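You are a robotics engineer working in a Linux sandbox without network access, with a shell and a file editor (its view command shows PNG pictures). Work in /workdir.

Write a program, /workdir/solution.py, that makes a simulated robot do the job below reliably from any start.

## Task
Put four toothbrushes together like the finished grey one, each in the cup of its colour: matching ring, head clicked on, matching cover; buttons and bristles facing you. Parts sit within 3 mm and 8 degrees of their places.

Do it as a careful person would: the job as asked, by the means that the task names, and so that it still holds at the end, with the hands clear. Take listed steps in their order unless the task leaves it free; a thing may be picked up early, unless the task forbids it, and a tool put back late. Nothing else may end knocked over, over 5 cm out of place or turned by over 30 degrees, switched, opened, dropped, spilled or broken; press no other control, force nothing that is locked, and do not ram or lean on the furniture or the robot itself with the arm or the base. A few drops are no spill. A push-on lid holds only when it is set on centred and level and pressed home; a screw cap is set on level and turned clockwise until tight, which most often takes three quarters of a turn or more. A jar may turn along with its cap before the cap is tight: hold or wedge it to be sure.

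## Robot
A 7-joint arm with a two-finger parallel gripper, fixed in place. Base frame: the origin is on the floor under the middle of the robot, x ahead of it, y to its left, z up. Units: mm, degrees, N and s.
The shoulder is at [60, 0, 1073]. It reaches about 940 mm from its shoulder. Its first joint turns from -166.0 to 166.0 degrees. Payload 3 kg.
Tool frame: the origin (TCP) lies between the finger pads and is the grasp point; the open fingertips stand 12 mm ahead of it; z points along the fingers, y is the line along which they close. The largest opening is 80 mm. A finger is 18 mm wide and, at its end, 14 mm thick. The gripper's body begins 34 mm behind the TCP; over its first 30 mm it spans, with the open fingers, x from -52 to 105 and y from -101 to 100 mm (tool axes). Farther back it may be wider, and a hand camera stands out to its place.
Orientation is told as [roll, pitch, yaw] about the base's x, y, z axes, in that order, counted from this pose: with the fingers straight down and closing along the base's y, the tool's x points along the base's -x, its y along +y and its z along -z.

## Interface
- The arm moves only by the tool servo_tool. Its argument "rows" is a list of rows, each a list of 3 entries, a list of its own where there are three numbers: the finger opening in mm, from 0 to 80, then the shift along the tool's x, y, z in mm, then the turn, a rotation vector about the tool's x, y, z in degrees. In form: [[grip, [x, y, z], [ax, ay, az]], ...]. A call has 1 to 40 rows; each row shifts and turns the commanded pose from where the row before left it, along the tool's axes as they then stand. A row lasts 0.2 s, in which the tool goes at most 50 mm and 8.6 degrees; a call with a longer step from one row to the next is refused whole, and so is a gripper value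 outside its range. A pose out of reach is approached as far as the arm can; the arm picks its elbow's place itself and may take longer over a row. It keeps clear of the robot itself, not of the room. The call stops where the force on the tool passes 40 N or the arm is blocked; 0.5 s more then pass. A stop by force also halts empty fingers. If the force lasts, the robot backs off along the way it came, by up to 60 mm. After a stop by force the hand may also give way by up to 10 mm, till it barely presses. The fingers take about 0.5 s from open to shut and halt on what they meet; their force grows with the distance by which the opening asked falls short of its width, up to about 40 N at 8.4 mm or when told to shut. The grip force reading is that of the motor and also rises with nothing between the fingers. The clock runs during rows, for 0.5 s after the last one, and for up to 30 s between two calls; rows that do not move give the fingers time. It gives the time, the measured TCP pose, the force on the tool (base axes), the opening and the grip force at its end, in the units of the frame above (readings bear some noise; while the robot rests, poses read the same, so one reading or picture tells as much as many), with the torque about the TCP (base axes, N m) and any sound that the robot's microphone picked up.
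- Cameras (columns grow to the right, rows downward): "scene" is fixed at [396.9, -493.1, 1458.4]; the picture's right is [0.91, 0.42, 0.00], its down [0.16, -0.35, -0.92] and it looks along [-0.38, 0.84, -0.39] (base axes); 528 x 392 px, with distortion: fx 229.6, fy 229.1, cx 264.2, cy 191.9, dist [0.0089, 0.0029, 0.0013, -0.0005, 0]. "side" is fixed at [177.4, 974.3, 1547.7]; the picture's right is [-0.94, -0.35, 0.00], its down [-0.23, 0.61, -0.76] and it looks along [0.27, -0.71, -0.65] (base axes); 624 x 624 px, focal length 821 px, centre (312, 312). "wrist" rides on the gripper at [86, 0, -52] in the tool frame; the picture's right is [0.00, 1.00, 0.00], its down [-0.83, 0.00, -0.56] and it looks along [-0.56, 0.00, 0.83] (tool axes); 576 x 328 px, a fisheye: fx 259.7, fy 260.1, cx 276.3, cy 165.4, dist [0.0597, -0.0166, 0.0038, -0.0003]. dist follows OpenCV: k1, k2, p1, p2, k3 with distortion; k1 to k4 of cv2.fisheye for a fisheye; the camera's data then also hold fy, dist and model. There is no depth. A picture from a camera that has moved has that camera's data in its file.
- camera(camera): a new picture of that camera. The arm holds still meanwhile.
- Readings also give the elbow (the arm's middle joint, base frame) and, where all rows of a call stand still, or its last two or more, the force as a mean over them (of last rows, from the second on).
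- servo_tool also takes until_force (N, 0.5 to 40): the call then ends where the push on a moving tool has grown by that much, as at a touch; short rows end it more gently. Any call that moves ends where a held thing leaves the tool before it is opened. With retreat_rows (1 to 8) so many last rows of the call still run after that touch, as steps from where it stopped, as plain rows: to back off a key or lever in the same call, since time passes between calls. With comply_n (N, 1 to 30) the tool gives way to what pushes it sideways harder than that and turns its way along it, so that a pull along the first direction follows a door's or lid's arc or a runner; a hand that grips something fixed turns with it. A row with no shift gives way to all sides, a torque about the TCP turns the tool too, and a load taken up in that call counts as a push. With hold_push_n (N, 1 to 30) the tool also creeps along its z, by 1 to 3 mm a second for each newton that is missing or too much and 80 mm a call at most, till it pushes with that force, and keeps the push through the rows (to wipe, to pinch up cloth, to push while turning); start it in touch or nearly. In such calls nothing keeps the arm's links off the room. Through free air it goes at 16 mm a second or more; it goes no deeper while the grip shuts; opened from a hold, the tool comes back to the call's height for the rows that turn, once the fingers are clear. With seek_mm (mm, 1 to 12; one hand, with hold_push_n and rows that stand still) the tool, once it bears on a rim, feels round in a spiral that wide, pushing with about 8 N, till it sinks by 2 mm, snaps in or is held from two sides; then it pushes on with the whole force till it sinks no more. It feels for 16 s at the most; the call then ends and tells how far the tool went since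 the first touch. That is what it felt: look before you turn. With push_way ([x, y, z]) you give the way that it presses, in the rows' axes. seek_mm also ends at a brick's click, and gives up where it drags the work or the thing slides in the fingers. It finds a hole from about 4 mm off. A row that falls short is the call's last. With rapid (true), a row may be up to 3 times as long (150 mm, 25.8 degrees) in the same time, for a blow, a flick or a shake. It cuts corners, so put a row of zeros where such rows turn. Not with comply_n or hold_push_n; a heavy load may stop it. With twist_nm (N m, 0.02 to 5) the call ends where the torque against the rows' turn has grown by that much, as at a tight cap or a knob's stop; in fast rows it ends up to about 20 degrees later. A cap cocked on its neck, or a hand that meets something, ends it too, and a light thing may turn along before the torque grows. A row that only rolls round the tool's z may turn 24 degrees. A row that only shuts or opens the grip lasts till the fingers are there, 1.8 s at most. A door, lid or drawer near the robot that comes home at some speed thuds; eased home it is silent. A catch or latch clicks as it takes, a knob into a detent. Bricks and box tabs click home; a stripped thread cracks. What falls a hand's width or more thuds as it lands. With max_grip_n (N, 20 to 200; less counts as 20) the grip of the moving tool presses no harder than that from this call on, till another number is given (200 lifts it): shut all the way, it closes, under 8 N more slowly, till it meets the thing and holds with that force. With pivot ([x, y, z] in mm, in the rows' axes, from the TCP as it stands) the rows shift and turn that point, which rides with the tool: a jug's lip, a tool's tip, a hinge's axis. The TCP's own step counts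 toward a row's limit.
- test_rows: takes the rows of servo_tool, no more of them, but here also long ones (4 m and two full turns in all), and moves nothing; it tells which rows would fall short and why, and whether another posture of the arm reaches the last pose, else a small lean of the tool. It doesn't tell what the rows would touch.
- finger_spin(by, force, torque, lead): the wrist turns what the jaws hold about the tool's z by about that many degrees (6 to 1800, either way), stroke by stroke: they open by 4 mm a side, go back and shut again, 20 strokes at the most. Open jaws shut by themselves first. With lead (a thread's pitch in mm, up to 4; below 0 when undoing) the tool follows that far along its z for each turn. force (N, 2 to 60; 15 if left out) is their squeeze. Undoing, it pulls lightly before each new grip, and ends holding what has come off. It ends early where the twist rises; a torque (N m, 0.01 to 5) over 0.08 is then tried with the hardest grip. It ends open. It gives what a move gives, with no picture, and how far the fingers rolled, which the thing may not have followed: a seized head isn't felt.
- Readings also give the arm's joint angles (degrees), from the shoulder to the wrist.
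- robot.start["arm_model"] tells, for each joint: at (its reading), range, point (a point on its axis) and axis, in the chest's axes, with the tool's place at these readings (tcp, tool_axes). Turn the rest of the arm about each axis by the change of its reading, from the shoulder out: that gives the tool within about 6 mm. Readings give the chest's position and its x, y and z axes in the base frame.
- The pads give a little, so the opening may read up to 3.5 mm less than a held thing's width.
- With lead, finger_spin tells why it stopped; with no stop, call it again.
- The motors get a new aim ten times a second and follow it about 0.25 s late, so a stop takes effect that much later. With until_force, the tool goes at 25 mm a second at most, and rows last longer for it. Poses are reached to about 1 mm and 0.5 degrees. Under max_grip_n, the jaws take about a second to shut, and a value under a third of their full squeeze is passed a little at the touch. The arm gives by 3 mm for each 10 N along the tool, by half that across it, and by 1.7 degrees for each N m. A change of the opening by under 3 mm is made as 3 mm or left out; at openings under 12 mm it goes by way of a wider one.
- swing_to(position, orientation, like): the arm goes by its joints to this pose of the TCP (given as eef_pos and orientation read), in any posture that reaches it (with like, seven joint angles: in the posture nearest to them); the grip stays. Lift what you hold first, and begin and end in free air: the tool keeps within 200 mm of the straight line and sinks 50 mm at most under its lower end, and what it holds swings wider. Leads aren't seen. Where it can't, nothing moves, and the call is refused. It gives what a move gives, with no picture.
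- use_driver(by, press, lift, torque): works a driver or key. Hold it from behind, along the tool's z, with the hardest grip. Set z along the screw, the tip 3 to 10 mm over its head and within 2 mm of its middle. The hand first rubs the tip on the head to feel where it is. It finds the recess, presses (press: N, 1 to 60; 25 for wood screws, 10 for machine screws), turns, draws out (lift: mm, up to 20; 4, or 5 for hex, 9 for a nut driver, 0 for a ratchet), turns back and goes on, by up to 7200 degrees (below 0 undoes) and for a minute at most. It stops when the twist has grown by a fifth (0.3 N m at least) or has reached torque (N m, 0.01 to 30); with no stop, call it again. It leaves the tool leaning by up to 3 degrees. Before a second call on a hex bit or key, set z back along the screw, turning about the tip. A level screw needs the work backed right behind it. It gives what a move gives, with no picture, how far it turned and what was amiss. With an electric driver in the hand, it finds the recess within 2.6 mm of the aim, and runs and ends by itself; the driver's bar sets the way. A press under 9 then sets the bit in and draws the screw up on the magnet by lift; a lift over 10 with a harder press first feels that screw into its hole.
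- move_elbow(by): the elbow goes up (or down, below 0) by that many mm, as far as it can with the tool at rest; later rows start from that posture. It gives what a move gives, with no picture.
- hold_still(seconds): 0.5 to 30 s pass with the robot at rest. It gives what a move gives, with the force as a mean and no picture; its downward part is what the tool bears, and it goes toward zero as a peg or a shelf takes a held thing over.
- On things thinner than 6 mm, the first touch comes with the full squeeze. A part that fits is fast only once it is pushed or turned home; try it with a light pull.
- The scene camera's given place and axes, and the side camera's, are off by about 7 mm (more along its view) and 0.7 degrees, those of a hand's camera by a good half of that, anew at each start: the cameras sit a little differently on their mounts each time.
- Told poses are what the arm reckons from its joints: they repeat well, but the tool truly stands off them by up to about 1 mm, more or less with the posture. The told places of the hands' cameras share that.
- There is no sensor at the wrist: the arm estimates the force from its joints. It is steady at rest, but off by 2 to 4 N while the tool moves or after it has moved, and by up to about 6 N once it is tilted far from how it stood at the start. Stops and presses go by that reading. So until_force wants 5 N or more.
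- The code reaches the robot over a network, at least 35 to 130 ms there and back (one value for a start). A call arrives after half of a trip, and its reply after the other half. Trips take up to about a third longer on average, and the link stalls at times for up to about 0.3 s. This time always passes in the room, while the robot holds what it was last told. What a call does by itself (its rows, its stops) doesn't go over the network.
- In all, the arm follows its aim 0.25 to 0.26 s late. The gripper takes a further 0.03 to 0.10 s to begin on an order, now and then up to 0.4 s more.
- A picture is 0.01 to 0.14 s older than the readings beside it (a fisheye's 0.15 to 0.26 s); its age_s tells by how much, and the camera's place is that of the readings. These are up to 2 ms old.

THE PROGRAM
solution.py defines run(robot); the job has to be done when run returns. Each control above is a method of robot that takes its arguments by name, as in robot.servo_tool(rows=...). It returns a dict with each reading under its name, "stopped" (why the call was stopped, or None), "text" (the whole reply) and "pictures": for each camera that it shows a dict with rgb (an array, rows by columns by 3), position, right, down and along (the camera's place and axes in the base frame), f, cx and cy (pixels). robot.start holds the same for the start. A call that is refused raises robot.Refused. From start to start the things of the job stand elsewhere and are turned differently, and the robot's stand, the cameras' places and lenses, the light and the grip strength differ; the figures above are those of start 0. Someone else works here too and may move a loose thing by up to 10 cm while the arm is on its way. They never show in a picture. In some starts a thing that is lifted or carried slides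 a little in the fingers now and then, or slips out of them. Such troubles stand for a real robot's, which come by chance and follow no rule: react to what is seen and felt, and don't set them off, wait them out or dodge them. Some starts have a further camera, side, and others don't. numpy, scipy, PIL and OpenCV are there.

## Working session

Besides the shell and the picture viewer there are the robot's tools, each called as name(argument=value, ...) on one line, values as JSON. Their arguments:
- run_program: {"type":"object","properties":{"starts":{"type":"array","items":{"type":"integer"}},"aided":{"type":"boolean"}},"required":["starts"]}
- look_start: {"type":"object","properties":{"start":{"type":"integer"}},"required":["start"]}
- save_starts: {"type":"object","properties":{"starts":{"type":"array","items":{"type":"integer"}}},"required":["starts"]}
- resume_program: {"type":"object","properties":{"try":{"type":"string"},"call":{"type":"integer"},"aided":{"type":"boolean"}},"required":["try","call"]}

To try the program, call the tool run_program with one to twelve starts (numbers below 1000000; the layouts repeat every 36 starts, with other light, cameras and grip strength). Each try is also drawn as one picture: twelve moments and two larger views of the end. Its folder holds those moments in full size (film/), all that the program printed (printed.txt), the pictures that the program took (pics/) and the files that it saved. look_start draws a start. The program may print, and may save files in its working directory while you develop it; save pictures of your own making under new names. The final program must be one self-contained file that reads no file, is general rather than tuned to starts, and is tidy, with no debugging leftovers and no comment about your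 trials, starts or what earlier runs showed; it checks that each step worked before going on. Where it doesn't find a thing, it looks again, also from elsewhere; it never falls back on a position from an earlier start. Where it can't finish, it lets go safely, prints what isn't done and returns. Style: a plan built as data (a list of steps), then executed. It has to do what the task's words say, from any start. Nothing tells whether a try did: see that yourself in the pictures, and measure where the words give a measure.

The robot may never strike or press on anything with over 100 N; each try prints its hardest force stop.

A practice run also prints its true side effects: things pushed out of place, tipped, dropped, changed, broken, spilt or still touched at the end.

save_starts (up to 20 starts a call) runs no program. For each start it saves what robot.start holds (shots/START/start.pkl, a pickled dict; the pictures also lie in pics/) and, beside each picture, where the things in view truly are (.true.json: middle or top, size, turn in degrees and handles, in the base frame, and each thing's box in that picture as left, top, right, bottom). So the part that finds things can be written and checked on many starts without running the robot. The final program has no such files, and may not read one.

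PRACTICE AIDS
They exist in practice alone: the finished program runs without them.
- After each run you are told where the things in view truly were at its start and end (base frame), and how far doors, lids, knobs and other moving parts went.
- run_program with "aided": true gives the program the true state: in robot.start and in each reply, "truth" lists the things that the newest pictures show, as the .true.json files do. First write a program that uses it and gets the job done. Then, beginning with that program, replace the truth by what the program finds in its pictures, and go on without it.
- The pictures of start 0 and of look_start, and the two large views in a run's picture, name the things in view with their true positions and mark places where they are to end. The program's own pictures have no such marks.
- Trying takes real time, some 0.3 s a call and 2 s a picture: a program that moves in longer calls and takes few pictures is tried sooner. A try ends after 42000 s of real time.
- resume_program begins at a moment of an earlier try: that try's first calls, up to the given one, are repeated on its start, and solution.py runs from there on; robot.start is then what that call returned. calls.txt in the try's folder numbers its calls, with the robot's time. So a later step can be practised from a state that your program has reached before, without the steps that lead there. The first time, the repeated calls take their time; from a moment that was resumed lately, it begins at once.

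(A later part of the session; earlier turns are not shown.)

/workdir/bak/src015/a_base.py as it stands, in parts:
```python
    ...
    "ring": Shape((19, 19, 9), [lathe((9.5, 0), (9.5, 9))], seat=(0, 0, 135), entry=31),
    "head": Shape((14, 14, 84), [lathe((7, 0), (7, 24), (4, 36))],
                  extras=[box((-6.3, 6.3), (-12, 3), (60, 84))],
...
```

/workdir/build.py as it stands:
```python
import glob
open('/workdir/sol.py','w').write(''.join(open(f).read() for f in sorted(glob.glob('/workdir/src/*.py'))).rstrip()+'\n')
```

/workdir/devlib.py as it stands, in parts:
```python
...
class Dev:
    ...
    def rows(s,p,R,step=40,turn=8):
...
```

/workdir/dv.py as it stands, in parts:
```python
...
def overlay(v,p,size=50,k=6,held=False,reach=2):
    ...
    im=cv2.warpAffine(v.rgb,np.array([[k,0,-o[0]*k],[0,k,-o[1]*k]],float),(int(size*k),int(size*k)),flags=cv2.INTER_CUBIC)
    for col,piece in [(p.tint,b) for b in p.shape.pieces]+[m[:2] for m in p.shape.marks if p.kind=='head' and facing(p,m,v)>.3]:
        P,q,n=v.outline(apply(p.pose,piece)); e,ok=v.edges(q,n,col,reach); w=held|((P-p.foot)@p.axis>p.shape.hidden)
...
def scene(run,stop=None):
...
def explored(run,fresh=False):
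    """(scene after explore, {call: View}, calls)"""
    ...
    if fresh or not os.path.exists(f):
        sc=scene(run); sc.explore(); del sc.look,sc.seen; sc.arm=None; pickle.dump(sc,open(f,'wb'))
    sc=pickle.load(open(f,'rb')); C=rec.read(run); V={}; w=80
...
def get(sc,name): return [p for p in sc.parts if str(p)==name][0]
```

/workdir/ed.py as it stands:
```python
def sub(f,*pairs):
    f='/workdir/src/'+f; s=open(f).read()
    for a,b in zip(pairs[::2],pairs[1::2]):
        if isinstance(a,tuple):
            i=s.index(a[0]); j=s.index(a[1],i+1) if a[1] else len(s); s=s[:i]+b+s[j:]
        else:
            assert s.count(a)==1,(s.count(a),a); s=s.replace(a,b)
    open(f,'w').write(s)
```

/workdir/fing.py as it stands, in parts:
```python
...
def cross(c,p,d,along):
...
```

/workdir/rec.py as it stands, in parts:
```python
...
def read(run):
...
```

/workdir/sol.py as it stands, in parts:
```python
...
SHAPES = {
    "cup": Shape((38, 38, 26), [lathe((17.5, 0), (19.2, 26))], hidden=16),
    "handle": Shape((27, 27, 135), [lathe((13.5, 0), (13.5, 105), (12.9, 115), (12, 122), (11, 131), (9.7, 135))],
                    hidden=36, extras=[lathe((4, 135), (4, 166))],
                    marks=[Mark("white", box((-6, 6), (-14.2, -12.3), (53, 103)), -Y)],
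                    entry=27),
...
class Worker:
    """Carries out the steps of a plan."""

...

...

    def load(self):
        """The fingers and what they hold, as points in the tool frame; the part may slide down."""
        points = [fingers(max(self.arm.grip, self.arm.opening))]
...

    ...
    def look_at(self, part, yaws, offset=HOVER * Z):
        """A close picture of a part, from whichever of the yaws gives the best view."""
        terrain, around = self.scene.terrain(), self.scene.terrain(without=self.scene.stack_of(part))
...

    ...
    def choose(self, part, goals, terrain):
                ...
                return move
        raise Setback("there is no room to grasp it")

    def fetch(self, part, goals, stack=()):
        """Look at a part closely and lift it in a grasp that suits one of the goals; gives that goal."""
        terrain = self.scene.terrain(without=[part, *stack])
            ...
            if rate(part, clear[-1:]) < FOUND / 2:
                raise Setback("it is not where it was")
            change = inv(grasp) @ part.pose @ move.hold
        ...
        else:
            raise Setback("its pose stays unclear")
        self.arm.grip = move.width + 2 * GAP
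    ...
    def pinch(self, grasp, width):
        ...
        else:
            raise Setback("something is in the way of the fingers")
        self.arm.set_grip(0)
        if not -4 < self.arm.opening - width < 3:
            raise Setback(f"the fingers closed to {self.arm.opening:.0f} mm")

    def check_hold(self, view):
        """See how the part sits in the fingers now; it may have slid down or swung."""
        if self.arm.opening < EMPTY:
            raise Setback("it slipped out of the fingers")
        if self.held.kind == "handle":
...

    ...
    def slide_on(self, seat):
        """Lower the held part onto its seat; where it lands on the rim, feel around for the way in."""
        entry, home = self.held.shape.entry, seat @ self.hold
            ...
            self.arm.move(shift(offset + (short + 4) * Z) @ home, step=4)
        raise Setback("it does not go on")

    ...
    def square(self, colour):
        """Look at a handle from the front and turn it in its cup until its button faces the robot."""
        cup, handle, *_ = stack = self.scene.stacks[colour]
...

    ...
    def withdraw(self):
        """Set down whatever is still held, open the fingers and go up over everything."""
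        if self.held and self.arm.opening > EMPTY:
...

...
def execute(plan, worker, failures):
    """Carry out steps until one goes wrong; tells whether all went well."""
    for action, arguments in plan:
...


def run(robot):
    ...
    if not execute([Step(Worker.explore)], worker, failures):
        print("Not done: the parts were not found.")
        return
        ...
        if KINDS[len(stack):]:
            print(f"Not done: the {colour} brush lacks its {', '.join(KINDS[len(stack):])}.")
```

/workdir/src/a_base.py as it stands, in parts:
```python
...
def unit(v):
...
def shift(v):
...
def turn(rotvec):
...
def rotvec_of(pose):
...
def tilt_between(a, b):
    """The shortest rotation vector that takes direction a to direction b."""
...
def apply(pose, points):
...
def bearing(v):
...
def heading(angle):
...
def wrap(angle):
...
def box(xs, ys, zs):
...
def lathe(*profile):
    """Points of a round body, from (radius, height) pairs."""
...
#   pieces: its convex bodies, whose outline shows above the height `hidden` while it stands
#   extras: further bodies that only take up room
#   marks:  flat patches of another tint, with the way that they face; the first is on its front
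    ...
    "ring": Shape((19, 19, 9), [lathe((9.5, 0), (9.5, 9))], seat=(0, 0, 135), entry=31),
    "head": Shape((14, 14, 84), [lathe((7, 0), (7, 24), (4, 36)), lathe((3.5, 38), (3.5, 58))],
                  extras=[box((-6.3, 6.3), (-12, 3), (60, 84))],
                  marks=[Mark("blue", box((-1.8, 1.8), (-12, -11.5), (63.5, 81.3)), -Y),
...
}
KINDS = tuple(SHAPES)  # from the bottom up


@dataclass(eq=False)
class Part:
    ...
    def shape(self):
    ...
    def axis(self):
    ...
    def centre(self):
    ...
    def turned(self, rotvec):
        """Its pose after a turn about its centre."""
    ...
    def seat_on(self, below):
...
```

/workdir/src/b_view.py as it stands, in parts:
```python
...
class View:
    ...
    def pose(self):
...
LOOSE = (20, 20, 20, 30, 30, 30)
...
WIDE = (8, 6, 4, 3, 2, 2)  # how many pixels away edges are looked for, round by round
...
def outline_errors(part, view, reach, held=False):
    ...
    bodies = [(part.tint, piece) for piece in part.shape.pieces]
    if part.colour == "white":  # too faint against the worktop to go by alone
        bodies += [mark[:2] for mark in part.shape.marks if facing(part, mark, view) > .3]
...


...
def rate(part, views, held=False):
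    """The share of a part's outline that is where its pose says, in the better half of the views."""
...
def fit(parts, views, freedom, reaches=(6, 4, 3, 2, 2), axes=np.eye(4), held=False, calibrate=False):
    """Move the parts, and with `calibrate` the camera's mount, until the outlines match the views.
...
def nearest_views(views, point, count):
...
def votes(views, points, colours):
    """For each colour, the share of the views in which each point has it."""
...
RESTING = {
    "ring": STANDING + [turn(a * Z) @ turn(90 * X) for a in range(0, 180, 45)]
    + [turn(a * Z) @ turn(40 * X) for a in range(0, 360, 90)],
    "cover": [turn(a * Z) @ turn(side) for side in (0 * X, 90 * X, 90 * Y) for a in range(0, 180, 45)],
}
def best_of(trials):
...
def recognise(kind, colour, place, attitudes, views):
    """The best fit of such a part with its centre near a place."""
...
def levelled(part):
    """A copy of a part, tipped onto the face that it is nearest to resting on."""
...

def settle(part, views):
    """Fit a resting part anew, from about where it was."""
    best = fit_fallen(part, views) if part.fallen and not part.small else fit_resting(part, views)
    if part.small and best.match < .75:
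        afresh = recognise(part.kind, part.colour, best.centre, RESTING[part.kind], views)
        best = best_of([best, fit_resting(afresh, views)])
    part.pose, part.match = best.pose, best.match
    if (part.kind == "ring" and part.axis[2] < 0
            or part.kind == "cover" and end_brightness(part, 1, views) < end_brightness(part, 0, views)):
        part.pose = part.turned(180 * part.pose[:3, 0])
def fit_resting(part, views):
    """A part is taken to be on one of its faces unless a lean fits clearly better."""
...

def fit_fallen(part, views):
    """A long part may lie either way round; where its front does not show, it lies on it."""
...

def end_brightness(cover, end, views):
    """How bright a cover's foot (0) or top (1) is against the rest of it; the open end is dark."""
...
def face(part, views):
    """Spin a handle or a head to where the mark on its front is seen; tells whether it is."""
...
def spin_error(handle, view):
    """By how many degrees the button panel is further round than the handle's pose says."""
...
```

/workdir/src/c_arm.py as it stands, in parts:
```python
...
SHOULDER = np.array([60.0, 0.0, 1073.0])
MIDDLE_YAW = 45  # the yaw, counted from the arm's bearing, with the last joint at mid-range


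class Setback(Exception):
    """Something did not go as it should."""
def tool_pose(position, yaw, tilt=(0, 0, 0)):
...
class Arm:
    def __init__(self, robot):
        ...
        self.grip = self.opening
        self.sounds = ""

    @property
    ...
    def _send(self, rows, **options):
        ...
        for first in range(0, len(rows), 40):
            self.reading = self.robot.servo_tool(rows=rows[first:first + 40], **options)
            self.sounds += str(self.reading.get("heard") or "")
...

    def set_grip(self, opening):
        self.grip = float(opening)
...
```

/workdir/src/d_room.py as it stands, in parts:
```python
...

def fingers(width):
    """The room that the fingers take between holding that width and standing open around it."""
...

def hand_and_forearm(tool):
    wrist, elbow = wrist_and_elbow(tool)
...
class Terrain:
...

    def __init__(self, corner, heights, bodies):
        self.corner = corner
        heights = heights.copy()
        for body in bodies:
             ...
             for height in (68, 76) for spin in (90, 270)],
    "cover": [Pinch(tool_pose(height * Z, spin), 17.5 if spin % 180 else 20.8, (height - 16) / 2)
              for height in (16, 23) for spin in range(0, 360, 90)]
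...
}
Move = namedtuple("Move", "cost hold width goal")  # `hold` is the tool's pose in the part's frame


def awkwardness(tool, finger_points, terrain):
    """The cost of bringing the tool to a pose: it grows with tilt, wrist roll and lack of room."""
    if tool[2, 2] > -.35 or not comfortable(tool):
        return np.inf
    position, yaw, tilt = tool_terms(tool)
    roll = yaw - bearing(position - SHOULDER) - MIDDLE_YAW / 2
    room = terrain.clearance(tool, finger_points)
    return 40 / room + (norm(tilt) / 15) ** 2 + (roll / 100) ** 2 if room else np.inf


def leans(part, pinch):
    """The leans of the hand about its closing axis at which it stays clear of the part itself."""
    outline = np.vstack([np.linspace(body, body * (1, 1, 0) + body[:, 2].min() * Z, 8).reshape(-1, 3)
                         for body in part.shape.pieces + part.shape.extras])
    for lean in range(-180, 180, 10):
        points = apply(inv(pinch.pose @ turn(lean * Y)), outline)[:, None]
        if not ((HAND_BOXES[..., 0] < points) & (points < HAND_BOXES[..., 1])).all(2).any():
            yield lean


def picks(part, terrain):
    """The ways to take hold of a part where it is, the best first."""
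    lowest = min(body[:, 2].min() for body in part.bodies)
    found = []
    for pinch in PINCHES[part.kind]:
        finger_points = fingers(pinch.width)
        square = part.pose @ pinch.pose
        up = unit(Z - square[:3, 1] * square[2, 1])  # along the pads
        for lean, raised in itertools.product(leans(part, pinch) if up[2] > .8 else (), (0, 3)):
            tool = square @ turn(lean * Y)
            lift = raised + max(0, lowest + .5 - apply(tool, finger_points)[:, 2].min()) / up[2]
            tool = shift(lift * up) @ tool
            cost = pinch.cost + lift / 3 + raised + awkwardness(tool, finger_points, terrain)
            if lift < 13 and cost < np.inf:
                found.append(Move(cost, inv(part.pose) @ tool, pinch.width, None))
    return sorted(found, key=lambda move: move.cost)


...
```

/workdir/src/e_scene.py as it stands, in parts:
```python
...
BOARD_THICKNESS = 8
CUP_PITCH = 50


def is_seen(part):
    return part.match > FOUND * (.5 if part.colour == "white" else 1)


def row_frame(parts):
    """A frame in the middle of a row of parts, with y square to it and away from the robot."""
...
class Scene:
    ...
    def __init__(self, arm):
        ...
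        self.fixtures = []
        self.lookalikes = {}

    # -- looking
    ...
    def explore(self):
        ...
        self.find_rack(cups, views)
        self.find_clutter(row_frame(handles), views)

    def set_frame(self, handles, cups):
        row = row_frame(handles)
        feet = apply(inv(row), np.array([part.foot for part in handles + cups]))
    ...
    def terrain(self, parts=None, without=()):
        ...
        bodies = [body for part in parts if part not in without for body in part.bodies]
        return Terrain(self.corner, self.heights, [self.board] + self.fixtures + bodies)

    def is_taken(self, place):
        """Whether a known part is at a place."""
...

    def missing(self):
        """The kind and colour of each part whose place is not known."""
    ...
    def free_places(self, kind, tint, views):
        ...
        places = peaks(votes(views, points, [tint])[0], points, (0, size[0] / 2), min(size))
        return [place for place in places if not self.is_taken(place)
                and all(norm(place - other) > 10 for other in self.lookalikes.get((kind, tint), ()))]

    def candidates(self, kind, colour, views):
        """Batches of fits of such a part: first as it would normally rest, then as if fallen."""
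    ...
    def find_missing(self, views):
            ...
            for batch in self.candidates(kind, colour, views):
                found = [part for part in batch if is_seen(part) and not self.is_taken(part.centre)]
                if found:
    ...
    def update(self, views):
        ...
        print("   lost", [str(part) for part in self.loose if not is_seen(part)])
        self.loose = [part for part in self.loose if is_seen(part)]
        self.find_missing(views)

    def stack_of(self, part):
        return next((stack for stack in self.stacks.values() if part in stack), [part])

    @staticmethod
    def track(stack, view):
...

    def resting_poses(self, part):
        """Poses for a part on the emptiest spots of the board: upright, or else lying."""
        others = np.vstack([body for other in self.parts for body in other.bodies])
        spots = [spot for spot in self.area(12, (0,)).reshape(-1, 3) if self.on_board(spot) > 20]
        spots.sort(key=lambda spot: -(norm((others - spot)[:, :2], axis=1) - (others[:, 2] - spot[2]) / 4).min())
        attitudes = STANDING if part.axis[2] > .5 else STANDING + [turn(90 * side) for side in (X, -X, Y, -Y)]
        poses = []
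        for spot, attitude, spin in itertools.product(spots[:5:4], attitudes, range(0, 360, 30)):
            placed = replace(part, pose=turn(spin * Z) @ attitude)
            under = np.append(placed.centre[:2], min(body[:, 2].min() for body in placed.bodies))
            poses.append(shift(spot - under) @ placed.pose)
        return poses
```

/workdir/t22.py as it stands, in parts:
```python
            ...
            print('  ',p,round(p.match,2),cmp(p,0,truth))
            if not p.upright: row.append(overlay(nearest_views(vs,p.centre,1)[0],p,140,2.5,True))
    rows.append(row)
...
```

View /workdir/v/s.png

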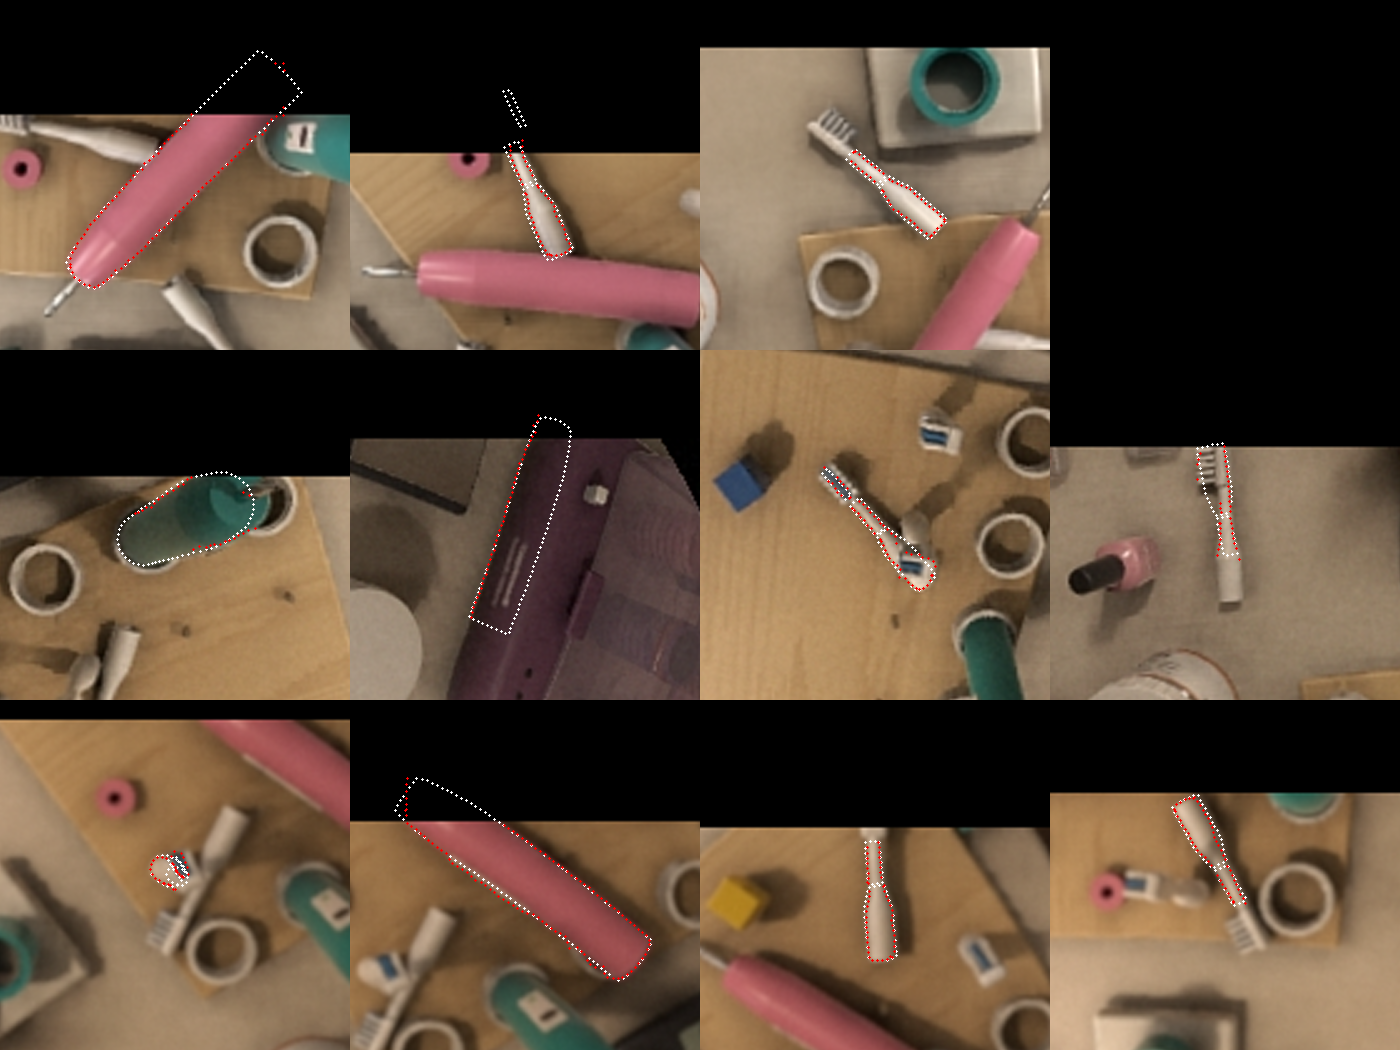

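```bash
cd /workdir && python - <<'E'
from ed import sub
sub('a_base.py',
'[lathe((7, 0), (7, 24), (4, 36)), lathe((3.5, 38), (3.5, 58))],','[lathe((7, 0), (7, 24), (4, 36))],',
'extras=[box((-6.3, 6.3), (-12, 3), (60, 84))],','extras=[lathe((3.5, 38), (3.5, 58)), box((-6.3, 6.3), (-12, 3), (60, 84))],',
'further bodies that only take up room','further bodies, which are harder to make out')
sub('b_view.py',
'''    if part.colour == "white":  # too''','''    if part.tint == "pale":
        bodies += [(part.tint, piece) for piece in part.shape.extras]
    if part.tint == "white":  # too''',
('def settle(','    part.pose, part.match = best.pose, best.match\n    if (part'),'''def settle(part, views):
    """Fit a resting part anew, from about where it was."""
    best = fit_resting(part, views) if part.small or not part.fallen else part
    if part.small and best.match < .75:
        afresh = recognise(part.kind, part.colour, best.centre, RESTING[part.kind], views)
        best = best_of([best, fit_resting(afresh, views)])
    if not (part.small or best.upright):
        best = fit_tipped(best, views)
''',
('def fit_fallen(','def end_brightness('),'''def fit_tipped(part, views):
    """A long part that leans or lies: try it shifted lengthwise, end for end and on each side."""
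    poses = [part.pose]
    if part.fallen:
        poses.append(part.turned(180 * unit(np.cross(part.axis, Z))))
        poses = [pose @ turn((bearing(pose[2]) + spin) * Z) for pose in poses for spin in (-90, 0, 180)]
    trials = [replace(part, pose=pose @ shift(along * Z)) for pose in poses for along in (0, -9, 9)]
    fit(trials, views, LOOSE, WIDE)
    best = best_of(trials)
    if abs(best.pose[2, 0]) < .7:
        face(best, views)
    return best


''')
sub('e_scene.py',
('    def is_taken(','    def missing('),'',
'''def row_frame(''','''def is_taken(place, parts, margin=2):
    """Whether one of the parts is at a place."""
    for part in parts:
        width, _, length = part.shape.size
        local = apply(inv(part.pose), place)
        if norm(local - np.clip(local[2], 0, length) * Z) < width / 2 + margin:
            return True
    return False


def row_frame(''',
('        return [place for place in places if not self.is_taken(place)','    def candidates('),'''        return [place for place in places if not (is_taken(place, self.parts) or self.is_background(place, tint))]

    def is_background(self, place, tint):
        """Whether a place had that tint already when all parts were known to be elsewhere."""
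        views, parts = self.first_sight
        return views and votes(views, place[None], [tint]).item() > .5 and not is_taken(place, parts, 12)

''',
'not self.is_taken(part.centre)','not is_taken(part.centre, self.parts)',
'        self.lookalikes = {}\n','        self.first_sight = [], []  # the first views, and the parts as they stood in them\n        self.blocked = []  # tool poses that the fingers did not get down to\n',
'''        self.find_clutter(row_frame(handles), views)
''','''        self.find_clutter(row_frame(handles), views)
        if not self.missing():
            self.first_sight = views, [replace(part) for part in self.parts]
''')
s=open('dv.py').read().replace("for b in p.shape.pieces]","for b in p.shape.pieces+(p.shape.extras if p.tint=='pale' else [])]").replace("del sc.look,sc.seen;","del sc.look,sc.seen; [v._tints.clear() for v in sc.first_sight[0]];"); open('dv.py','w').write(s)
E
sed -i 's/nearest_views(vs,p.centre,1)\[0\],p,140,2.5/min(nearest_views(vs,p.centre,6),key=lambda v:abs(v.project(p.centre)[1]-90)),p,130,2/' t22.py; python t22.py -f | grep -v 'tilt 0/0 yaw -4'
```

```text
[(0.72, '[-0.3  0.1 -0.1] '), (0.66, '[-0.1 -0.4 -0.1] '), (0.59, '[-0.7 -1.  -0.1] '), (0.53, '[-0.1  0.  -0.1] ')]
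   lost ['pink handle', 'pink ring', 'white head', 'white head']
runs/014_start6 [] 45.069435358047485
   yellow cover 0.71 [-0.3  0.4 -0.5] tilt 0/0 yaw 138/138
   pink handle 0.9 [-0.2 -0.5  0.3] tilt 95/96 yaw 7/5
   white head 0.5 [-0.1 -0.3 -1. ] tilt 90/91 yaw -146/124
   white head 0.45 [-0.7 -1.3  0.7] tilt 97/96 yaw 178/139
[(0.63, '[-0.2 -0.9  0.3] '), (0.59, '[ 0.  -1.5  0.3] '), (0.54, '[ 0.3 -1.2  0.3] '), (0.55, '[-0.2 -1.8  0.3] ')]
   lost ['pink handle', 'yellow cover', 'pink cover', 'teal cover', 'blue cover', 'blue ring', 'white head', 'white head']
runs/014_start7 [('handle', 'pink'), ('cover', 'yellow'), ('cover', 'pink'), ('cover', 'teal'), ('ring', 'blue')] 50.33417868614197
   teal handle 0.75 [-0.2 -0.7  0.5] tilt 18/18 yaw -36/-39
   white head 0.48 [-2.5 -0.3  0. ] tilt 84/94 yaw -175/98
   white head 0.38 [-2.2 -2.6 -1.5] tilt 89/91 yaw -132/31
[(0.48, '[ 0.4 -0.8 -0.2] '), (0.42, '[ 0.2 -0.9 -0.2] '), (0.38, '[ 0.7 -1.1 -0.2] '), (0.38, '[ 0.8 -1.5 -0.2] ')]
   lost ['pink handle', 'yellow cover', 'teal ring', 'white head', 'white head']
runs/014_start9 [] 66.98403930664062
   white head 0.48 [ 0.2 -1.2  1.2] tilt 9/9 yaw -45/-52
   pink handle 0.83 [-0.4 -0.4 -0.2] tilt 99/99 yaw -77/-62
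   white head 0.63 [ 0.6 -1.2  0.4] tilt 85/85 yaw -76/-77
   white head 0.55 [-0.7 -1.2  0.6] tilt 91/91 yaw 165/86
```

```bash
cd /workdir && cat > t23.py <<'E'
from dv import *
cases={('runs/014_start6',259):[(538,426,877),(669,410,871)],('runs/014_start7',99):[(414,610,876),(665,548,867)],('runs/014_start9',111):[(288,530,876),(439,481,875)]}
yaws=iter([126,88,98,49,-76,76])
H=SHAPES['head']; neck,block=H.extras; plate=box((-6.3,6.3),(-3,3),(60,84))
for (run,n),cs in cases.items():
    sc,V,C=explored(run); vs=[V[k] for k in V if k>n][:14]
    for c in cs:
        c=np.array(c,float); p=Part('head','white',shift(c)@turn(next(yaws)*Z)@turn(90*X)@shift(-42*Z)); near=nearest_views(vs,c,10); out=[]
        for ex in ([neck],[neck,plate]):
            sol.SHAPES['head']=H._replace(extras=ex)
            for pose in (p.pose,p.turned(180*p.pose[:3,0])):
                T=[replace(p,pose=pose@shift(a*Z)) for a in (0,-9,9)]; fit(T,near,LOOSE,WIDE); b=best_of(T)
                fill=votes(near,apply(b.pose,box((-4,0,4),(0,),range(3,33,4))),['pale']).mean()
                out.append('%.2f/%.2f/%d'%(b.match,fill,np.degrees(np.arccos(b.axis[2]))))
        print(c,out)
E
python t23.py
```

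```text
[538. 426. 877.] ['0.55/1.00/89', '0.56/1.33/89', '0.49/1.05/89', '0.46/1.34/88']
[669. 410. 871.] ['0.59/1.40/95', '0.38/0.63/77', '0.41/1.40/95', '0.42/0.61/80']
[414. 610. 876.] ['0.55/1.03/89', '0.62/1.43/92', '0.53/1.05/87', '0.56/1.43/91']
[665. 548. 867.] ['0.46/1.25/88', '0.49/0.72/91', '0.30/1.26/91', '0.36/0.75/83']
[288. 530. 876.] ['0.75/1.47/84', '0.55/1.37/89', '0.69/1.48/85', '0.57/1.38/91']
[439. 481. 875.] ['0.64/1.28/89', '0.54/1.15/92', '0.38/1.27/89', '0.49/1.17/90']
```

```bash
cd /workdir && python - <<'E'
from ed import sub
sub('a_base.py',
'extras=[lathe((3.5, 38), (3.5, 58)), box((-6.3, 6.3), (-12, 3), (60, 84))],','extras=[box((-6.3, 6.3), (-12, 3), (60, 84))],',
'further bodies, which are harder to make out','further bodies that only take up room',
'KINDS = tuple(SHAPES)  # from the bottom up\n','KINDS = tuple(SHAPES)  # from the bottom up\nNECK = lathe((3.5, 38), (3.5, 58))  # of a head; it shows well only when that lies\n')
sub('b_view.py',
'bodies += [(part.tint, piece) for piece in part.shape.extras]','bodies.append((part.tint, NECK))',
('def fit_tipped(','def end_brightness('),'''def fit_tipped(part, views):
    """A long part that leans or lies: try it shifted lengthwise and end for end. Its foot is plain."""
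    poses = [part.pose]
    if part.fallen:
        poses.append(part.turned(180 * unit(np.cross(part.axis, Z))))
        poses = [pose @ turn((bearing(pose[2]) + 90) * Z) for pose in poses]
    trials = [replace(part, pose=pose @ shift(along * Z)) for pose in poses for along in (0, -9, 9)]
    fit(trials, views, LOOSE, WIDE)
    foot = box((-4, 0, 4), (0,), range(3, 33, 4))
    return max(trials, key=lambda trial: trial.match * votes(views, apply(trial.pose, foot), [part.tint]).mean()
               ** part.fallen)


''')
sub('c_arm.py',
'''class Setback(''','''GENTLE, FIRM = 20, 200  # limits of the grip


class Setback(''',
'''mid-range


GENTLE''','''mid-range
GENTLE''',
'''        self.sounds = ""
''','''        self.squeeze = GENTLE
        self.sounds = ""
''',
'rows=rows[first:first + 40], **options)','rows=rows[first:first + 40], max_grip_n=self.squeeze, **options)',
('    def set_grip(',None),'''    def set_grip(self, opening, squeeze=GENTLE):
        self.grip, self.squeeze = float(min(opening, 80)), squeeze
        self._send(self._still(4))

    def keep_elbow_up(self):
        usual = wrist_and_elbow(self.pose)[1]
        if norm(usual - self.reading["elbow"]) > 70:
            print("   elbow", round(norm(usual - self.reading["elbow"])), end=" ")
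            self.reading = self.robot.move_elbow(by=float(max(usual[2] - self.reading["elbow"][2], 0) + 20))
            print(round(norm(usual - self.reading["elbow"])))


''')
sub('d_room.py',
('def fingers(','def hand_and_forearm'),'''def fingers(width, opening=0):
    """The room that the fingers take between holding that width and standing open around it."""
    inner, outer = width / 2, max(width / 2 + GAP, opening / 2)
    finger = np.vstack([shell(4, (-9, 9), (inner, outer + 14), (-10, 13)),
                        shell(6, (-11, 11), (inner, outer + 19), (-33, -10))])
    return np.vstack([finger, finger * (1, -1, 1)])


''',
'''    def __init__(self, corner, heights, bodies):
        self.corner = corner
''','''    def __init__(self, corner, heights, bodies, blocked):
        self.corner, self.blocked = corner, blocked
''',
'''    "cover": [Pinch(tool_pose(height''','''    "fallen head": [Pinch(tool_pose(74 * Z, spin), 22, 0) for spin in (90, 270)],
    "cover": [Pinch(tool_pose(height''',
('Move = namedtuple(',None),'''Move = namedtuple("Move", "cost hold width goal")  # `hold` is the tool's pose in the part's frame
Goal = namedtuple("Goal", "cost pose")


def is_near(a, b, distance, angle):
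    change = inv(a) @ b
    return norm(change[:3, 3]) < distance and norm(rotvec_of(change)) < angle


def tilt_cost(tool):
    return (np.degrees(np.arccos(np.clip(-tool[2, 2], -1, 1))) / 15) ** 2 if tool[2, 2] < -.35 else np.inf


def awkwardness(tool, finger_points, terrain):
    """The cost of bringing the tool to a pose: it grows with tilt, wrist roll and lack of room."""
    if tilt_cost(tool) == np.inf or not comfortable(tool):
        return np.inf
    position, yaw, _ = tool_terms(tool)
    roll = yaw - bearing(position - SHOULDER) - MIDDLE_YAW / 2
    room = terrain.clearance(tool, finger_points)
    failed = sum(is_near(tool, pose, 10, 25) for pose in terrain.blocked)
    return 40 / room + tilt_cost(tool) + (roll / 100) ** 2 + 25 * failed if room else np.inf


def leans(part, pinch):
    """The leans of the hand about its closing axis at which it stays clear of the part itself."""
    outline = np.vstack([np.linspace(body, body * (1, 1, 0) + body[:, 2].min() * Z, 8).reshape(-1, 3)
                         for body in part.shape.pieces + part.shape.extras])
    for lean in range(-180, 180, 10 if part.upright else 5):
        hold = pinch.pose @ turn(lean * Y)
        if tilt_cost(part.pose @ hold) < np.inf:
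            points = apply(inv(hold), outline)[:, None]
            if not ((HAND_BOXES[..., 0] < points) & (points < HAND_BOXES[..., 1])).all(2).any():
                yield lean


def picks(part, terrain):
    """The ways to take hold of a part where it is, the best first."""
    lowest = min(body[:, 2].min() for body in part.bodies)
    found = []
    for pinch in PINCHES["fallen head" if part.tint == "pale" else part.kind]:
        finger_points = fingers(pinch.width)
        square = part.pose @ pinch.pose
        up = unit(Z - square[:3, 1] * square[2, 1])  # along the pads
        for lean, raised in itertools.product(leans(part, pinch) if up[2] > .8 else (), (0, 3)):
            tool = square @ turn(lean * Y)
            lift = raised + max(0, lowest + .5 - apply(tool, finger_points)[:, 2].min()) / up[2]
            tool = shift(lift * up) @ tool
            cost = pinch.cost + lift / 3 + raised + awkwardness(tool, finger_points, terrain)
            if lift < 13 and cost < np.inf:
                found.append(Move(cost, inv(part.pose) @ tool, pinch.width, None))
    return sorted(found, key=lambda move: move.cost)


def moves(ways, goals, terrain):
    """Those of the ways to take hold that also serve at one of the goals, the best first."""
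    found, bound = [], np.inf
    for pick in ways:
        finger_points = fingers(pick.width)
        for goal in goals:
            cost, tool = pick.cost + goal.cost, goal.pose @ pick.hold
            if cost + tilt_cost(tool) < bound:
                found.append(pick._replace(cost=cost + awkwardness(tool, finger_points, terrain), goal=goal.pose))
                bound = min(bound, found[-1].cost)
    return sorted((move for move in found if move.cost < np.inf), key=lambda move: move.cost)


def least_cost(options):
    return options[0].cost if options else np.inf


def seats(part, below):
    """All the poses in which a part sits right on the one below it."""
    spins = {"ring": range(0, 360, 15), "cover": (0, 180)}.get(part.kind, (0,))
    return [Goal(0, part.seat_on(below) @ turn(spin * Z)) for spin in spins]


''')
sub('e_scene.py',
'[self.board] + self.fixtures + bodies)\n','''[self.board] + self.fixtures + bodies, self.blocked)

    def moves(self, part, goals, stack=(), parts=None):
        """The grasps that take a part from where it is to one of the goals, on that stack."""
        own = self.stack_of(part)
        return moves(picks(part, self.terrain(parts, own)), goals, self.terrain(parts, [*own, *stack]))
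''',
'''        self.loose = [part for part in self.loose if is_seen(part)]
        self.find_missing(views)
''','''        self.loose = [part for part in self.loose if is_seen(part)]
        self.find_missing(views)
        for stack, (kind, colour) in itertools.product(self.stacks.values(), self.missing()):
            part = Part(kind, colour, stack[-1].pose @ shift(SHAPES[kind].seat))
            if is_next(part, stack) and rate(part, nearest_views(views, part.centre, 8)) > FOUND / 2:
                stack.append(part)
''',
'''def row_frame(''','''def is_next(part, stack):
    return KINDS.index(part.kind) == len(stack) and part.colour in (stack[0].colour, "white")


def row_frame(''',
('    def resting_poses(',None),'''    def resting_poses(self, part):
        """Goals for a part on the emptiest spots of the board: upright if the hand can manage it."""
        others = [body for other in self.parts if other is not part for body in other.bodies]
        others = np.vstack(others + self.fixtures + [stack[0].foot + 230 * Z for stack in self.stacks.values()])
        spots = [spot for spot in self.area(12, (0,)).reshape(-1, 3) if self.on_board(spot) > 25]
        spots.sort(key=lambda spot: -(norm((others - spot)[:, :2], axis=1) - (others[:, 2] - spot[2]) / 3).min())
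        up = part.pose[2, :3]
        lean = norm(tilt_between(up, Z + 1e-6 * X))
        sides = [X, Y, -X, -Y] if lean > 150 else [unit(np.cross(up, Z))]
        goals = []
        for spot, (angle, cost), side, spin in itertools.product(spots[:9:4], SET_DOWN[part.kind], sides, range(0, 360, 30)):
            placed = replace(part, pose=turn(spin * Z) @ turn(min(angle, lean) * side))
            under = np.append(placed.centre[:2], min(body[:, 2].min() for body in placed.bodies))
            goals.append(Goal(cost, shift(spot - under) @ placed.pose))
        return goals


''',
'''CUP_PITCH = 50
''','''CUP_PITCH = 50

# The leans at which a part may be let go, and their costs: from a small one it rights itself.
SET_DOWN = {"handle": ((0, 0), (90, 90)), "ring": ((0, 0), (35, 3), (90, 60)),
            "head": ((0, 0), (90, 90)), "cover": ((0, 0), (13, 3), (90, 60), (120, 63))}
''')
E
cat > src/f_work.py <<'E'
# ---------------------------------------------------------------- the skills

HOVER = 50  # the hand pauses this far above a grasp or a seat
TOUCH = 6
EMPTY = 1.5  # shut fingers read less than this


class Worker:
    """Carries out the steps of a plan."""

    def __init__(self, robot):
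        self.arm = Arm(robot)
        self.scene = Scene(self.arm)
        self.held = self.hold = None  # the part in the fingers, and the tool's pose in its frame
        self.faults = []

    # -- getting about

    def load(self):
        """The fingers and what they hold, as points in the tool frame; the part may slide down."""
        points = [fingers(*sorted((self.arm.grip, self.arm.opening)))]
        for body in replace(self.held, pose=inv(self.hold)).bodies if self.held else []:
            points += [body, body + 10 * Z]
        return np.vstack(points)

    def travel(self, goal):
        self.arm.keep_elbow_up()
        self.arm.move(*self.scene.terrain().route(self.arm.pose, goal, self.load(), -self.scene.frame[:3, 1]))

    def in_sight(self, part, tool, terrain):
        lens = (tool @ self.scene.camera.mount)[:3, 3]
        return terrain.gaps(np.linspace(part.centre, lens, 60)[8:])[3] > 0

    def look_at(self, part, yaws, offset=HOVER * Z):
        """A close picture of a part, from whichever of the yaws gives the best view."""
        terrain, around = self.scene.terrain(), self.scene.terrain(without=self.scene.stack_of(part))
        options = []
        for yaw in yaws:
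            tool = tool_pose(part.centre + offset, yaw)
            for _ in range(3):
                tool = within_reach(tool)
                tool[2, 3] = max(tool[2, 3], terrain.safe_height(tool, self.load()))
            options.append((norm(tool[:3, 3] - part.centre) + 300 * (not self.in_sight(part, tool, around))
                            + 3 * abs(wrap(tool_terms(tool)[1] - yaw)), tool))
        self.travel(min(options, key=lambda option: option[0])[1])
        return self.scene.look()

    # -- picking up

    def choose(self, part, goals, stack=()):
        for move in self.scene.moves(part, goals, stack)[:20]:
            stops = [shift(height * Z) @ pose @ move.hold for pose in (part.pose, move.goal)
                     for height in (HOVER, 0, HOVER)]
            if self.arm.can_reach(*stops):
                self.arm.grip = move.width + 2 * GAP
                return move
        raise Setback("there is no room to grasp it")

    def fetch(self, part, goals, stack=()):
        """Look at a part closely and lift it in a grasp that suits one of the goals; gives that goal."""
        move = self.choose(part, goals(), stack)
        if part.upright:
            sides = [tool_terms(part.pose @ move.hold)[1] + np.array([70, -70, 110, -110])]
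        else:
            sides = [bearing(part.axis) + angle + np.array([0, 25, -25])
                     for angle in ((0, 180) if part.small else (90, 270))]
        views = [self.look_at(part, yaws) for yaws in sides]
        around = self.scene.terrain(without=[part])
        for _ in range(3):
            grasp = part.pose @ move.hold
            self.travel(shift(HOVER * Z) @ grasp)
            views.append(self.scene.look())
            settle(part, views)
            clear = [view for view in views if self.in_sight(part, view.tool, around)] or views
            if rate(part, clear[-1:]) < FOUND / 2:
                raise Setback("it is not where it was")
            if is_near(grasp, part.pose @ move.hold, 4, 8):
                break
            move = self.choose(part, goals(), stack)
        else:
            raise Setback("its pose stays unclear")
        print("   grasp", round(move.cost), round(move.hold[2, 3]), [(round(t[1]), round(norm(t[2]))) for t in (tool_terms(part.pose @ move.hold), tool_terms(move.goal @ move.hold))])
        self.pinch(part, move)
        # Closing has centred the part between the pads and squared it to them.
        slip = (inv(part.pose @ move.hold) @ self.arm.pose)[:3, 3] * (1, 0, 1)
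        self.held, self.hold = part, move.hold @ shift(slip)
        self.scene.loose.remove(part)
        self.arm.rise(HOVER)
        self.check_hold(self.scene.look())
        return move.goal

    def pinch(self, part, move):
        grasp = part.pose @ move.hold
        if all(self.arm.lower(shift(height * Z) @ grasp, TOUCH) + height > 3 for height in (25, 0, 0)):
            self.scene.blocked.append(grasp)
            raise Setback("something is in the way of the fingers")
        self.arm.set_grip(0)
        least = move.width - 1.8 if part.kind == "cover" else move.width * .4
        print("   w", self.arm.opening)
        if not least < self.arm.opening < move.width + 2.2:
            raise Setback(f"the fingers closed to {self.arm.opening:.0f} mm")
        if not part.small:
            self.arm.set_grip(0, FIRM)

    def check_hold(self, view):
        """See how the part sits in the fingers now; it may have slid down or swung."""
        if self.arm.opening < EMPTY:
            raise Setback("it slipped out of the fingers")
        if self.held.kind == "handle" or self.held.tint == "pale":
            return
        expected = replace(self.held, pose=view.tool @ inv(self.hold))
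        axes = turn(tilt_between(view.tool[:3, 2], -Z)) @ view.tool
        trials = [replace(expected, pose=shift(-slide * Z) @ expected.pose)
                  for slide in np.arange(0, min(expected.shape.size[2], 30), 4)]
        fit(trials, [view], (.1, .1, 2, .05, 1, .05), (8, 5, 3, 2, 2), axes, held=True)
        seen = best_of(trials)
        if seen.match > max(FOUND / 3, rate(expected, [view], held=True)) and norm(seen.foot - expected.foot) > 1.5:
            print("   hold", round(seen.match, 2), round(rate(expected, [view], held=True), 2), ((seen.foot - expected.foot) @ axes[:3, :3]).round(1), rotvec_of(inv(view.tool) @ seen.pose @ self.hold).round(1))
            self.hold = inv(seen.pose) @ view.tool

    # -- putting down

    def release(self):
        self.held = None
        self.arm.set_grip(self.arm.opening + 2 * GAP)
        self.arm.rise(HOVER)

    def slide_on(self, seat):
        """Lower the held part onto its seat; where it lands on the rim, feel around for the way in."""
        entry = self.held.shape.entry
        around = [radius * heading(angle) for radius in (2, 4) for angle in range(0, 360, 120 // radius)]
        self.arm.lower(shift((entry + 6) * Z) @ seat @ self.hold, TOUCH)
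        for attempt, offset in enumerate([0 * X] * 2 + around):
            for enough in (3, entry - 7):
                short = self.arm.lower(shift(offset - 8 * Z) @ seat @ self.hold, TOUCH + 2) - 8
                print("   short", round(short, 1))
                if short < enough:
                    return
            if attempt == 0:
                self.check_hold(self.scene.look())
            else:
                self.arm.move(shift(offset + (short + 4) * Z) @ seat @ self.hold, step=4)
        raise Setback("it does not go on")

    def click(self):
        """Press down, harder and harder, until a click is heard; tells whether it is."""
        for force in (20, 28, 34):
            self.arm.lower(shift(-28 * Z) @ self.arm.pose, force)
            print("   push", force, self.arm.sounds)
            if "snap" in self.arm.sounds or "click" in self.arm.sounds:
                return True
        return False

    def sits_right(self, part, view):
        seen = replace(part)
        freedom = (.2, .2, 20, .02, .02, 30) if part.small else (.5, .5, .5, .02, .02, .02)
        fit([seen], [view], freedom, WIDE)
        error = inv(part.pose) @ seen.pose
        print("   seen", round(seen.match, 2), error[:3, 3].round(1), rotvec_of(error).round(0))
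        return seen.match > FOUND / 3 and abs(error[2, 3]) < 3 and norm(rotvec_of(error)) < 8

    def put_down(self, spot):
        self.travel(shift(HOVER * Z) @ spot @ self.hold)
        self.check_hold(self.scene.look())
        for _ in range(2):
            if self.arm.lower(shift(-8 * Z) @ spot @ self.hold, TOUCH) < 11:
                break
        self.held.pose = levelled(replace(self.held, pose=spot)).pose
        self.scene.loose.append(self.held)
        self.release()

    # -- the steps

    def explore(self):
        self.scene.explore()

    def review(self):
        self.withdraw()
        self.scene.review()

    def fit_on(self, part, colour):
        stack = self.scene.stacks[colour]
        seat = self.fetch(part, lambda: seats(part, stack[-1]), stack)
        self.travel(shift(HOVER * Z) @ seat @ self.hold)
        view = self.scene.look()
        self.check_hold(view)
        if part.kind in ("ring", "head"):
            seat = shift(self.scene.track(stack, view)) @ seat
        self.arm.sounds = ""
        self.slide_on(seat)
        if self.arm.opening < EMPTY:
            raise Setback("it slipped out of the fingers")
        if part.kind == "head" and not self.click():
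            self.faults.append(f"the {colour} brush's head has not clicked")
        part.pose = part.seat_on(stack[-1])
        self.release()
        if not self.sits_right(part, self.scene.look()):
            raise Setback("it is not seen in its place")
        stack.append(part)

    def square(self, colour):
        """Look at a handle from the front and turn it in its cup until its button faces the robot."""
        cup, handle, *_ = stack = self.scene.stacks[colour]
        back = cup.pose[:3, 1]
        for _ in range(4):
            view = self.look_at(handle, [bearing(back)], 95 * Z - 60 * back)
            self.scene.track(stack, view)
            spin, right = spin_error(handle, view), handle.pose
            print("   spin", round(spin, 1))
            if abs(spin) < 4.5:
                return
            handle.pose = right @ turn(spin * Z)
            try:
                move = self.choose(handle, [Goal(0, right)])
                self.travel(shift(HOVER * Z) @ handle.pose @ move.hold)
                self.pinch(handle, move)
                self.arm.move(right @ move.hold)
                self.release()
            finally:
                handle.pose = right
        self.faults.append(f"the {colour} brush may not face the front")

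    def set_aside(self, part):
        """Stand a part on a free spot of the board; a small one may take several goes."""
        for _ in range(3 if part.small else 1):
            self.put_down(self.fetch(part, lambda: self.scene.resting_poses(part)))
            if part.upright:
                return

    def put_back(self):
        if self.held and self.arm.opening > EMPTY:
            self.put_down(self.held.pose)

    def withdraw(self):
        """Set down whatever is still held, open the fingers and go up over everything."""
        if self.held and self.arm.opening > EMPTY:
            self.arm.lower(shift(-self.arm.height_over(self.scene.frame) * Z) @ self.arm.pose, TOUCH)
        self.held = None
        if self.arm.grip == 0:
            self.arm.set_grip(self.arm.opening + 2 * GAP)
        position, yaw, _ = tool_terms(self.arm.pose)
        self.travel(within_reach(tool_pose(np.append(position[:2], self.scene.frame[2, 3] + 290), yaw)))
        self.arm.grip = 80.0


# ---------------------------------------------------------------- the plan

# `purpose` is the colour of a brush and the kind of part that it is about to get.
Step = namedtuple("Step", "action arguments purpose", defaults=((), None))
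Option = namedtuple("Option", "cost colour part aside")
EASY = 18  # a move that costs more is worth avoiding
PATIENCE = 8  # so many steps may be spent on one purpose
LAG = .8  # each brush is built so many parts behind its neighbour, which leaves room for the hand


def best_option(scene, stack, worlds):
    """The easiest way to get a brush its next part. `worlds` has the parts as they stand before each
    fit so far, and `aside` tells before which of those the part is to be set aside, if at all."""
    colour = stack[0].colour
    options = [Option(np.inf, colour, None, None)]
    choice = [part for part in scene.loose if part in worlds[-1] and is_next(part, stack)]
    for part in sorted(choice, key=lambda part: norm(part.foot - stack[0].foot)):
        if part.upright:
            cost = least_cost(scene.moves(part, seats(part, stack[-1]), stack, worlds[-1]))
            options.append(Option(cost, colour, part, None))
            if cost < EASY:
                break
        if part.small or not part.upright or options[-1].cost == np.inf:
            for moment in reversed(range(0 if part.small else len(worlds) - 1, len(worlds))):
                cost = least_cost(picks(part, scene.terrain(worlds[moment], [part])))
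                options.append(Option(cost + EASY, colour, part, moment))
    return min(options, key=lambda option: option.cost)


def make_plan(scene, spent):
    """The steps that are left, up to where the scene has to be surveyed again."""
    stacks = {colour: list(stack) for colour, stack in scene.stacks.items()}
    worlds, stages = [scene.parts], []
    while due := [stack for stack in stacks.values()
                  if KINDS[len(stack):] and spent[stack[0].colour, KINDS[len(stack)]] < PATIENCE]:
        due.sort(key=lambda stack: len(stack) + LAG * list(stacks).index(stack[0].colour))
        options = (best_option(scene, stack, worlds) for stack in due)
        cost, colour, part, aside = next((option for option in options if option.part), (0, due[0][0].colour, None, None))
        stack = stacks[colour]
        purpose = colour, KINDS[len(stack)]
        print(f"{colour[0]}{purpose[1][:2]}:{cost:.0f}" + ("" if aside is None else f"@{aside}"), end=" ")
        stages.append([])
        if aside is not None:
            stages[aside].insert(0, Step(Worker.set_aside, (part,), purpose))
        if part is None or aside is not None and not part.small:
            stages[-1].append(Step(Worker.review, (), purpose))
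            break
        if part.kind == "head":
            stages[-1].append(Step(Worker.square, (colour,), purpose))
        stages[-1].append(Step(Worker.fit_on, (part, colour), purpose))
        stack.append(replace(part, pose=part.seat_on(stack[-1])))
        worlds.append([stack[-1] if other is part else other for other in worlds[-1]])
    print()
    return sum(stages, [])


def execute(plan, worker, spent):
    """Carry out steps until one goes wrong; tells whether all went well."""
    for action, arguments, purpose in plan:
        spent[purpose] += 1
        print(action.__name__, *arguments, worker.arm.robot.n)
        try:
            action(worker, *arguments)
        except (Setback, worker.arm.robot.Refused) as trouble:
            print("SETBACK", worker.arm.robot.n, action.__name__.replace("_", " "), *arguments[:1], "-", trouble)
            return False
    return True


def run(robot):
    worker, spent = Worker(robot), Counter()
    if not execute([Step(Worker.explore)], worker, spent):
        print("Not done: the parts were not found.")
        return
    while plan := make_plan(worker.scene, spent):
        if not execute(plan, worker, spent):
            execute([Step(Worker.put_back)], worker, spent)
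            execute([Step(Worker.review)], worker, spent)
    execute([Step(Worker.withdraw)], worker, spent)
    for colour, stack in worker.scene.stacks.items():
        if KINDS[len(stack):]:
            worker.faults.append(f"the {colour} brush lacks its {', '.join(KINDS[len(stack):])}")
    for fault in worker.faults:
        print(f"Not done: {fault}.")
E
cat > t24.py <<'E'
from dv import *
for run in sys.argv[1:]:
    sc,V,C=explored(run,True); t0=time.time(); plan=make_plan(sc,Counter()); print(round(time.time()-t0))
    for s in plan:
        if s.action==Worker.set_aside:
            p=s.arguments[0]; t0=time.time(); m=sc.moves(p,sc.resting_poses(p))
            print('  ',p,round(np.degrees(np.arccos(min(1,p.axis[2])))),round(time.time()-t0),[(round(x.cost),x.hold[:3,3].round(0),[(round(t[1]), round(norm(t[2]))) for t in (tool_terms(p.pose@x.hold),tool_terms(x.goal@x.hold))],round(x.goal[2,2],2)) for x in m[:1]])
            if m: p.pose=levelled(replace(p,pose=m[0].goal)).pose
        if s.action==Worker.fit_on:
            p,c=s.arguments; sc.loose.remove(p); p.pose=p.seat_on(sc.stacks[c][-1]); sc.stacks[c].append(p)
E
python t24.py runs/015_start11 runs/015_start2 runs/015_start9
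```

```text
bha:40 yha:23 bri:28 pha:23 yri:27@4 bhe:8 tha:23 pri:35@7 yhe:6 bco:58@3 tri:17 phe:6 yco:27@6 the:6 pco:6 tco:21@15 
67
   blue cover 0 1 [(45, array([ 0.,  0., 16.]), [(75, 10), (90, 10)], 1.0)]
   yellow ring 48 4 [(15, array([-1.,  7., 11.]), [(105, 13), (70, 1)], 0.82)]
   yellow cover 90 2 [(65, array([ 0.,  8., 23.]), [(121, 15), (180, 62)], 0.97)]
   pink ring 45 2 [(33, array([ 3.,  6., 12.]), [(49, 15), (89, 5)], 0.82)]
   teal cover 16 1 [(7, array([ 0.,  0., 16.]), [(94, 11), (90, 10)], 1.0)]
bha:39 yha:23 bri:16 pha:23 yri:11 bhe:8 tha:23 pri:9 yhe:6 tri:9 phe:6 yco:6 the:6 pco:7 tco:31@14 bco:0 
58
   teal cover 90 1 [(41, array([ 0., -8., 23.]), [(22, 15), (210, 62)], 0.97)]
bha:40 yha:23 bri:15 pha:23 yri:10 bhe:8 tha:23 pri:10 yhe:6 bco:10 tri:45@6 phe:6 yco:22@1 the:7 pco:10 tco:9 
39
   yellow cover 0 1 [(8, array([ 0.,  0., 16.]), [(26, 10), (60, 10)], 1.0)]
   teal ring 0 2 [(30, array([ 0., -0., 16.]), [(132, 20), (100, 20)], 1.0)]
```

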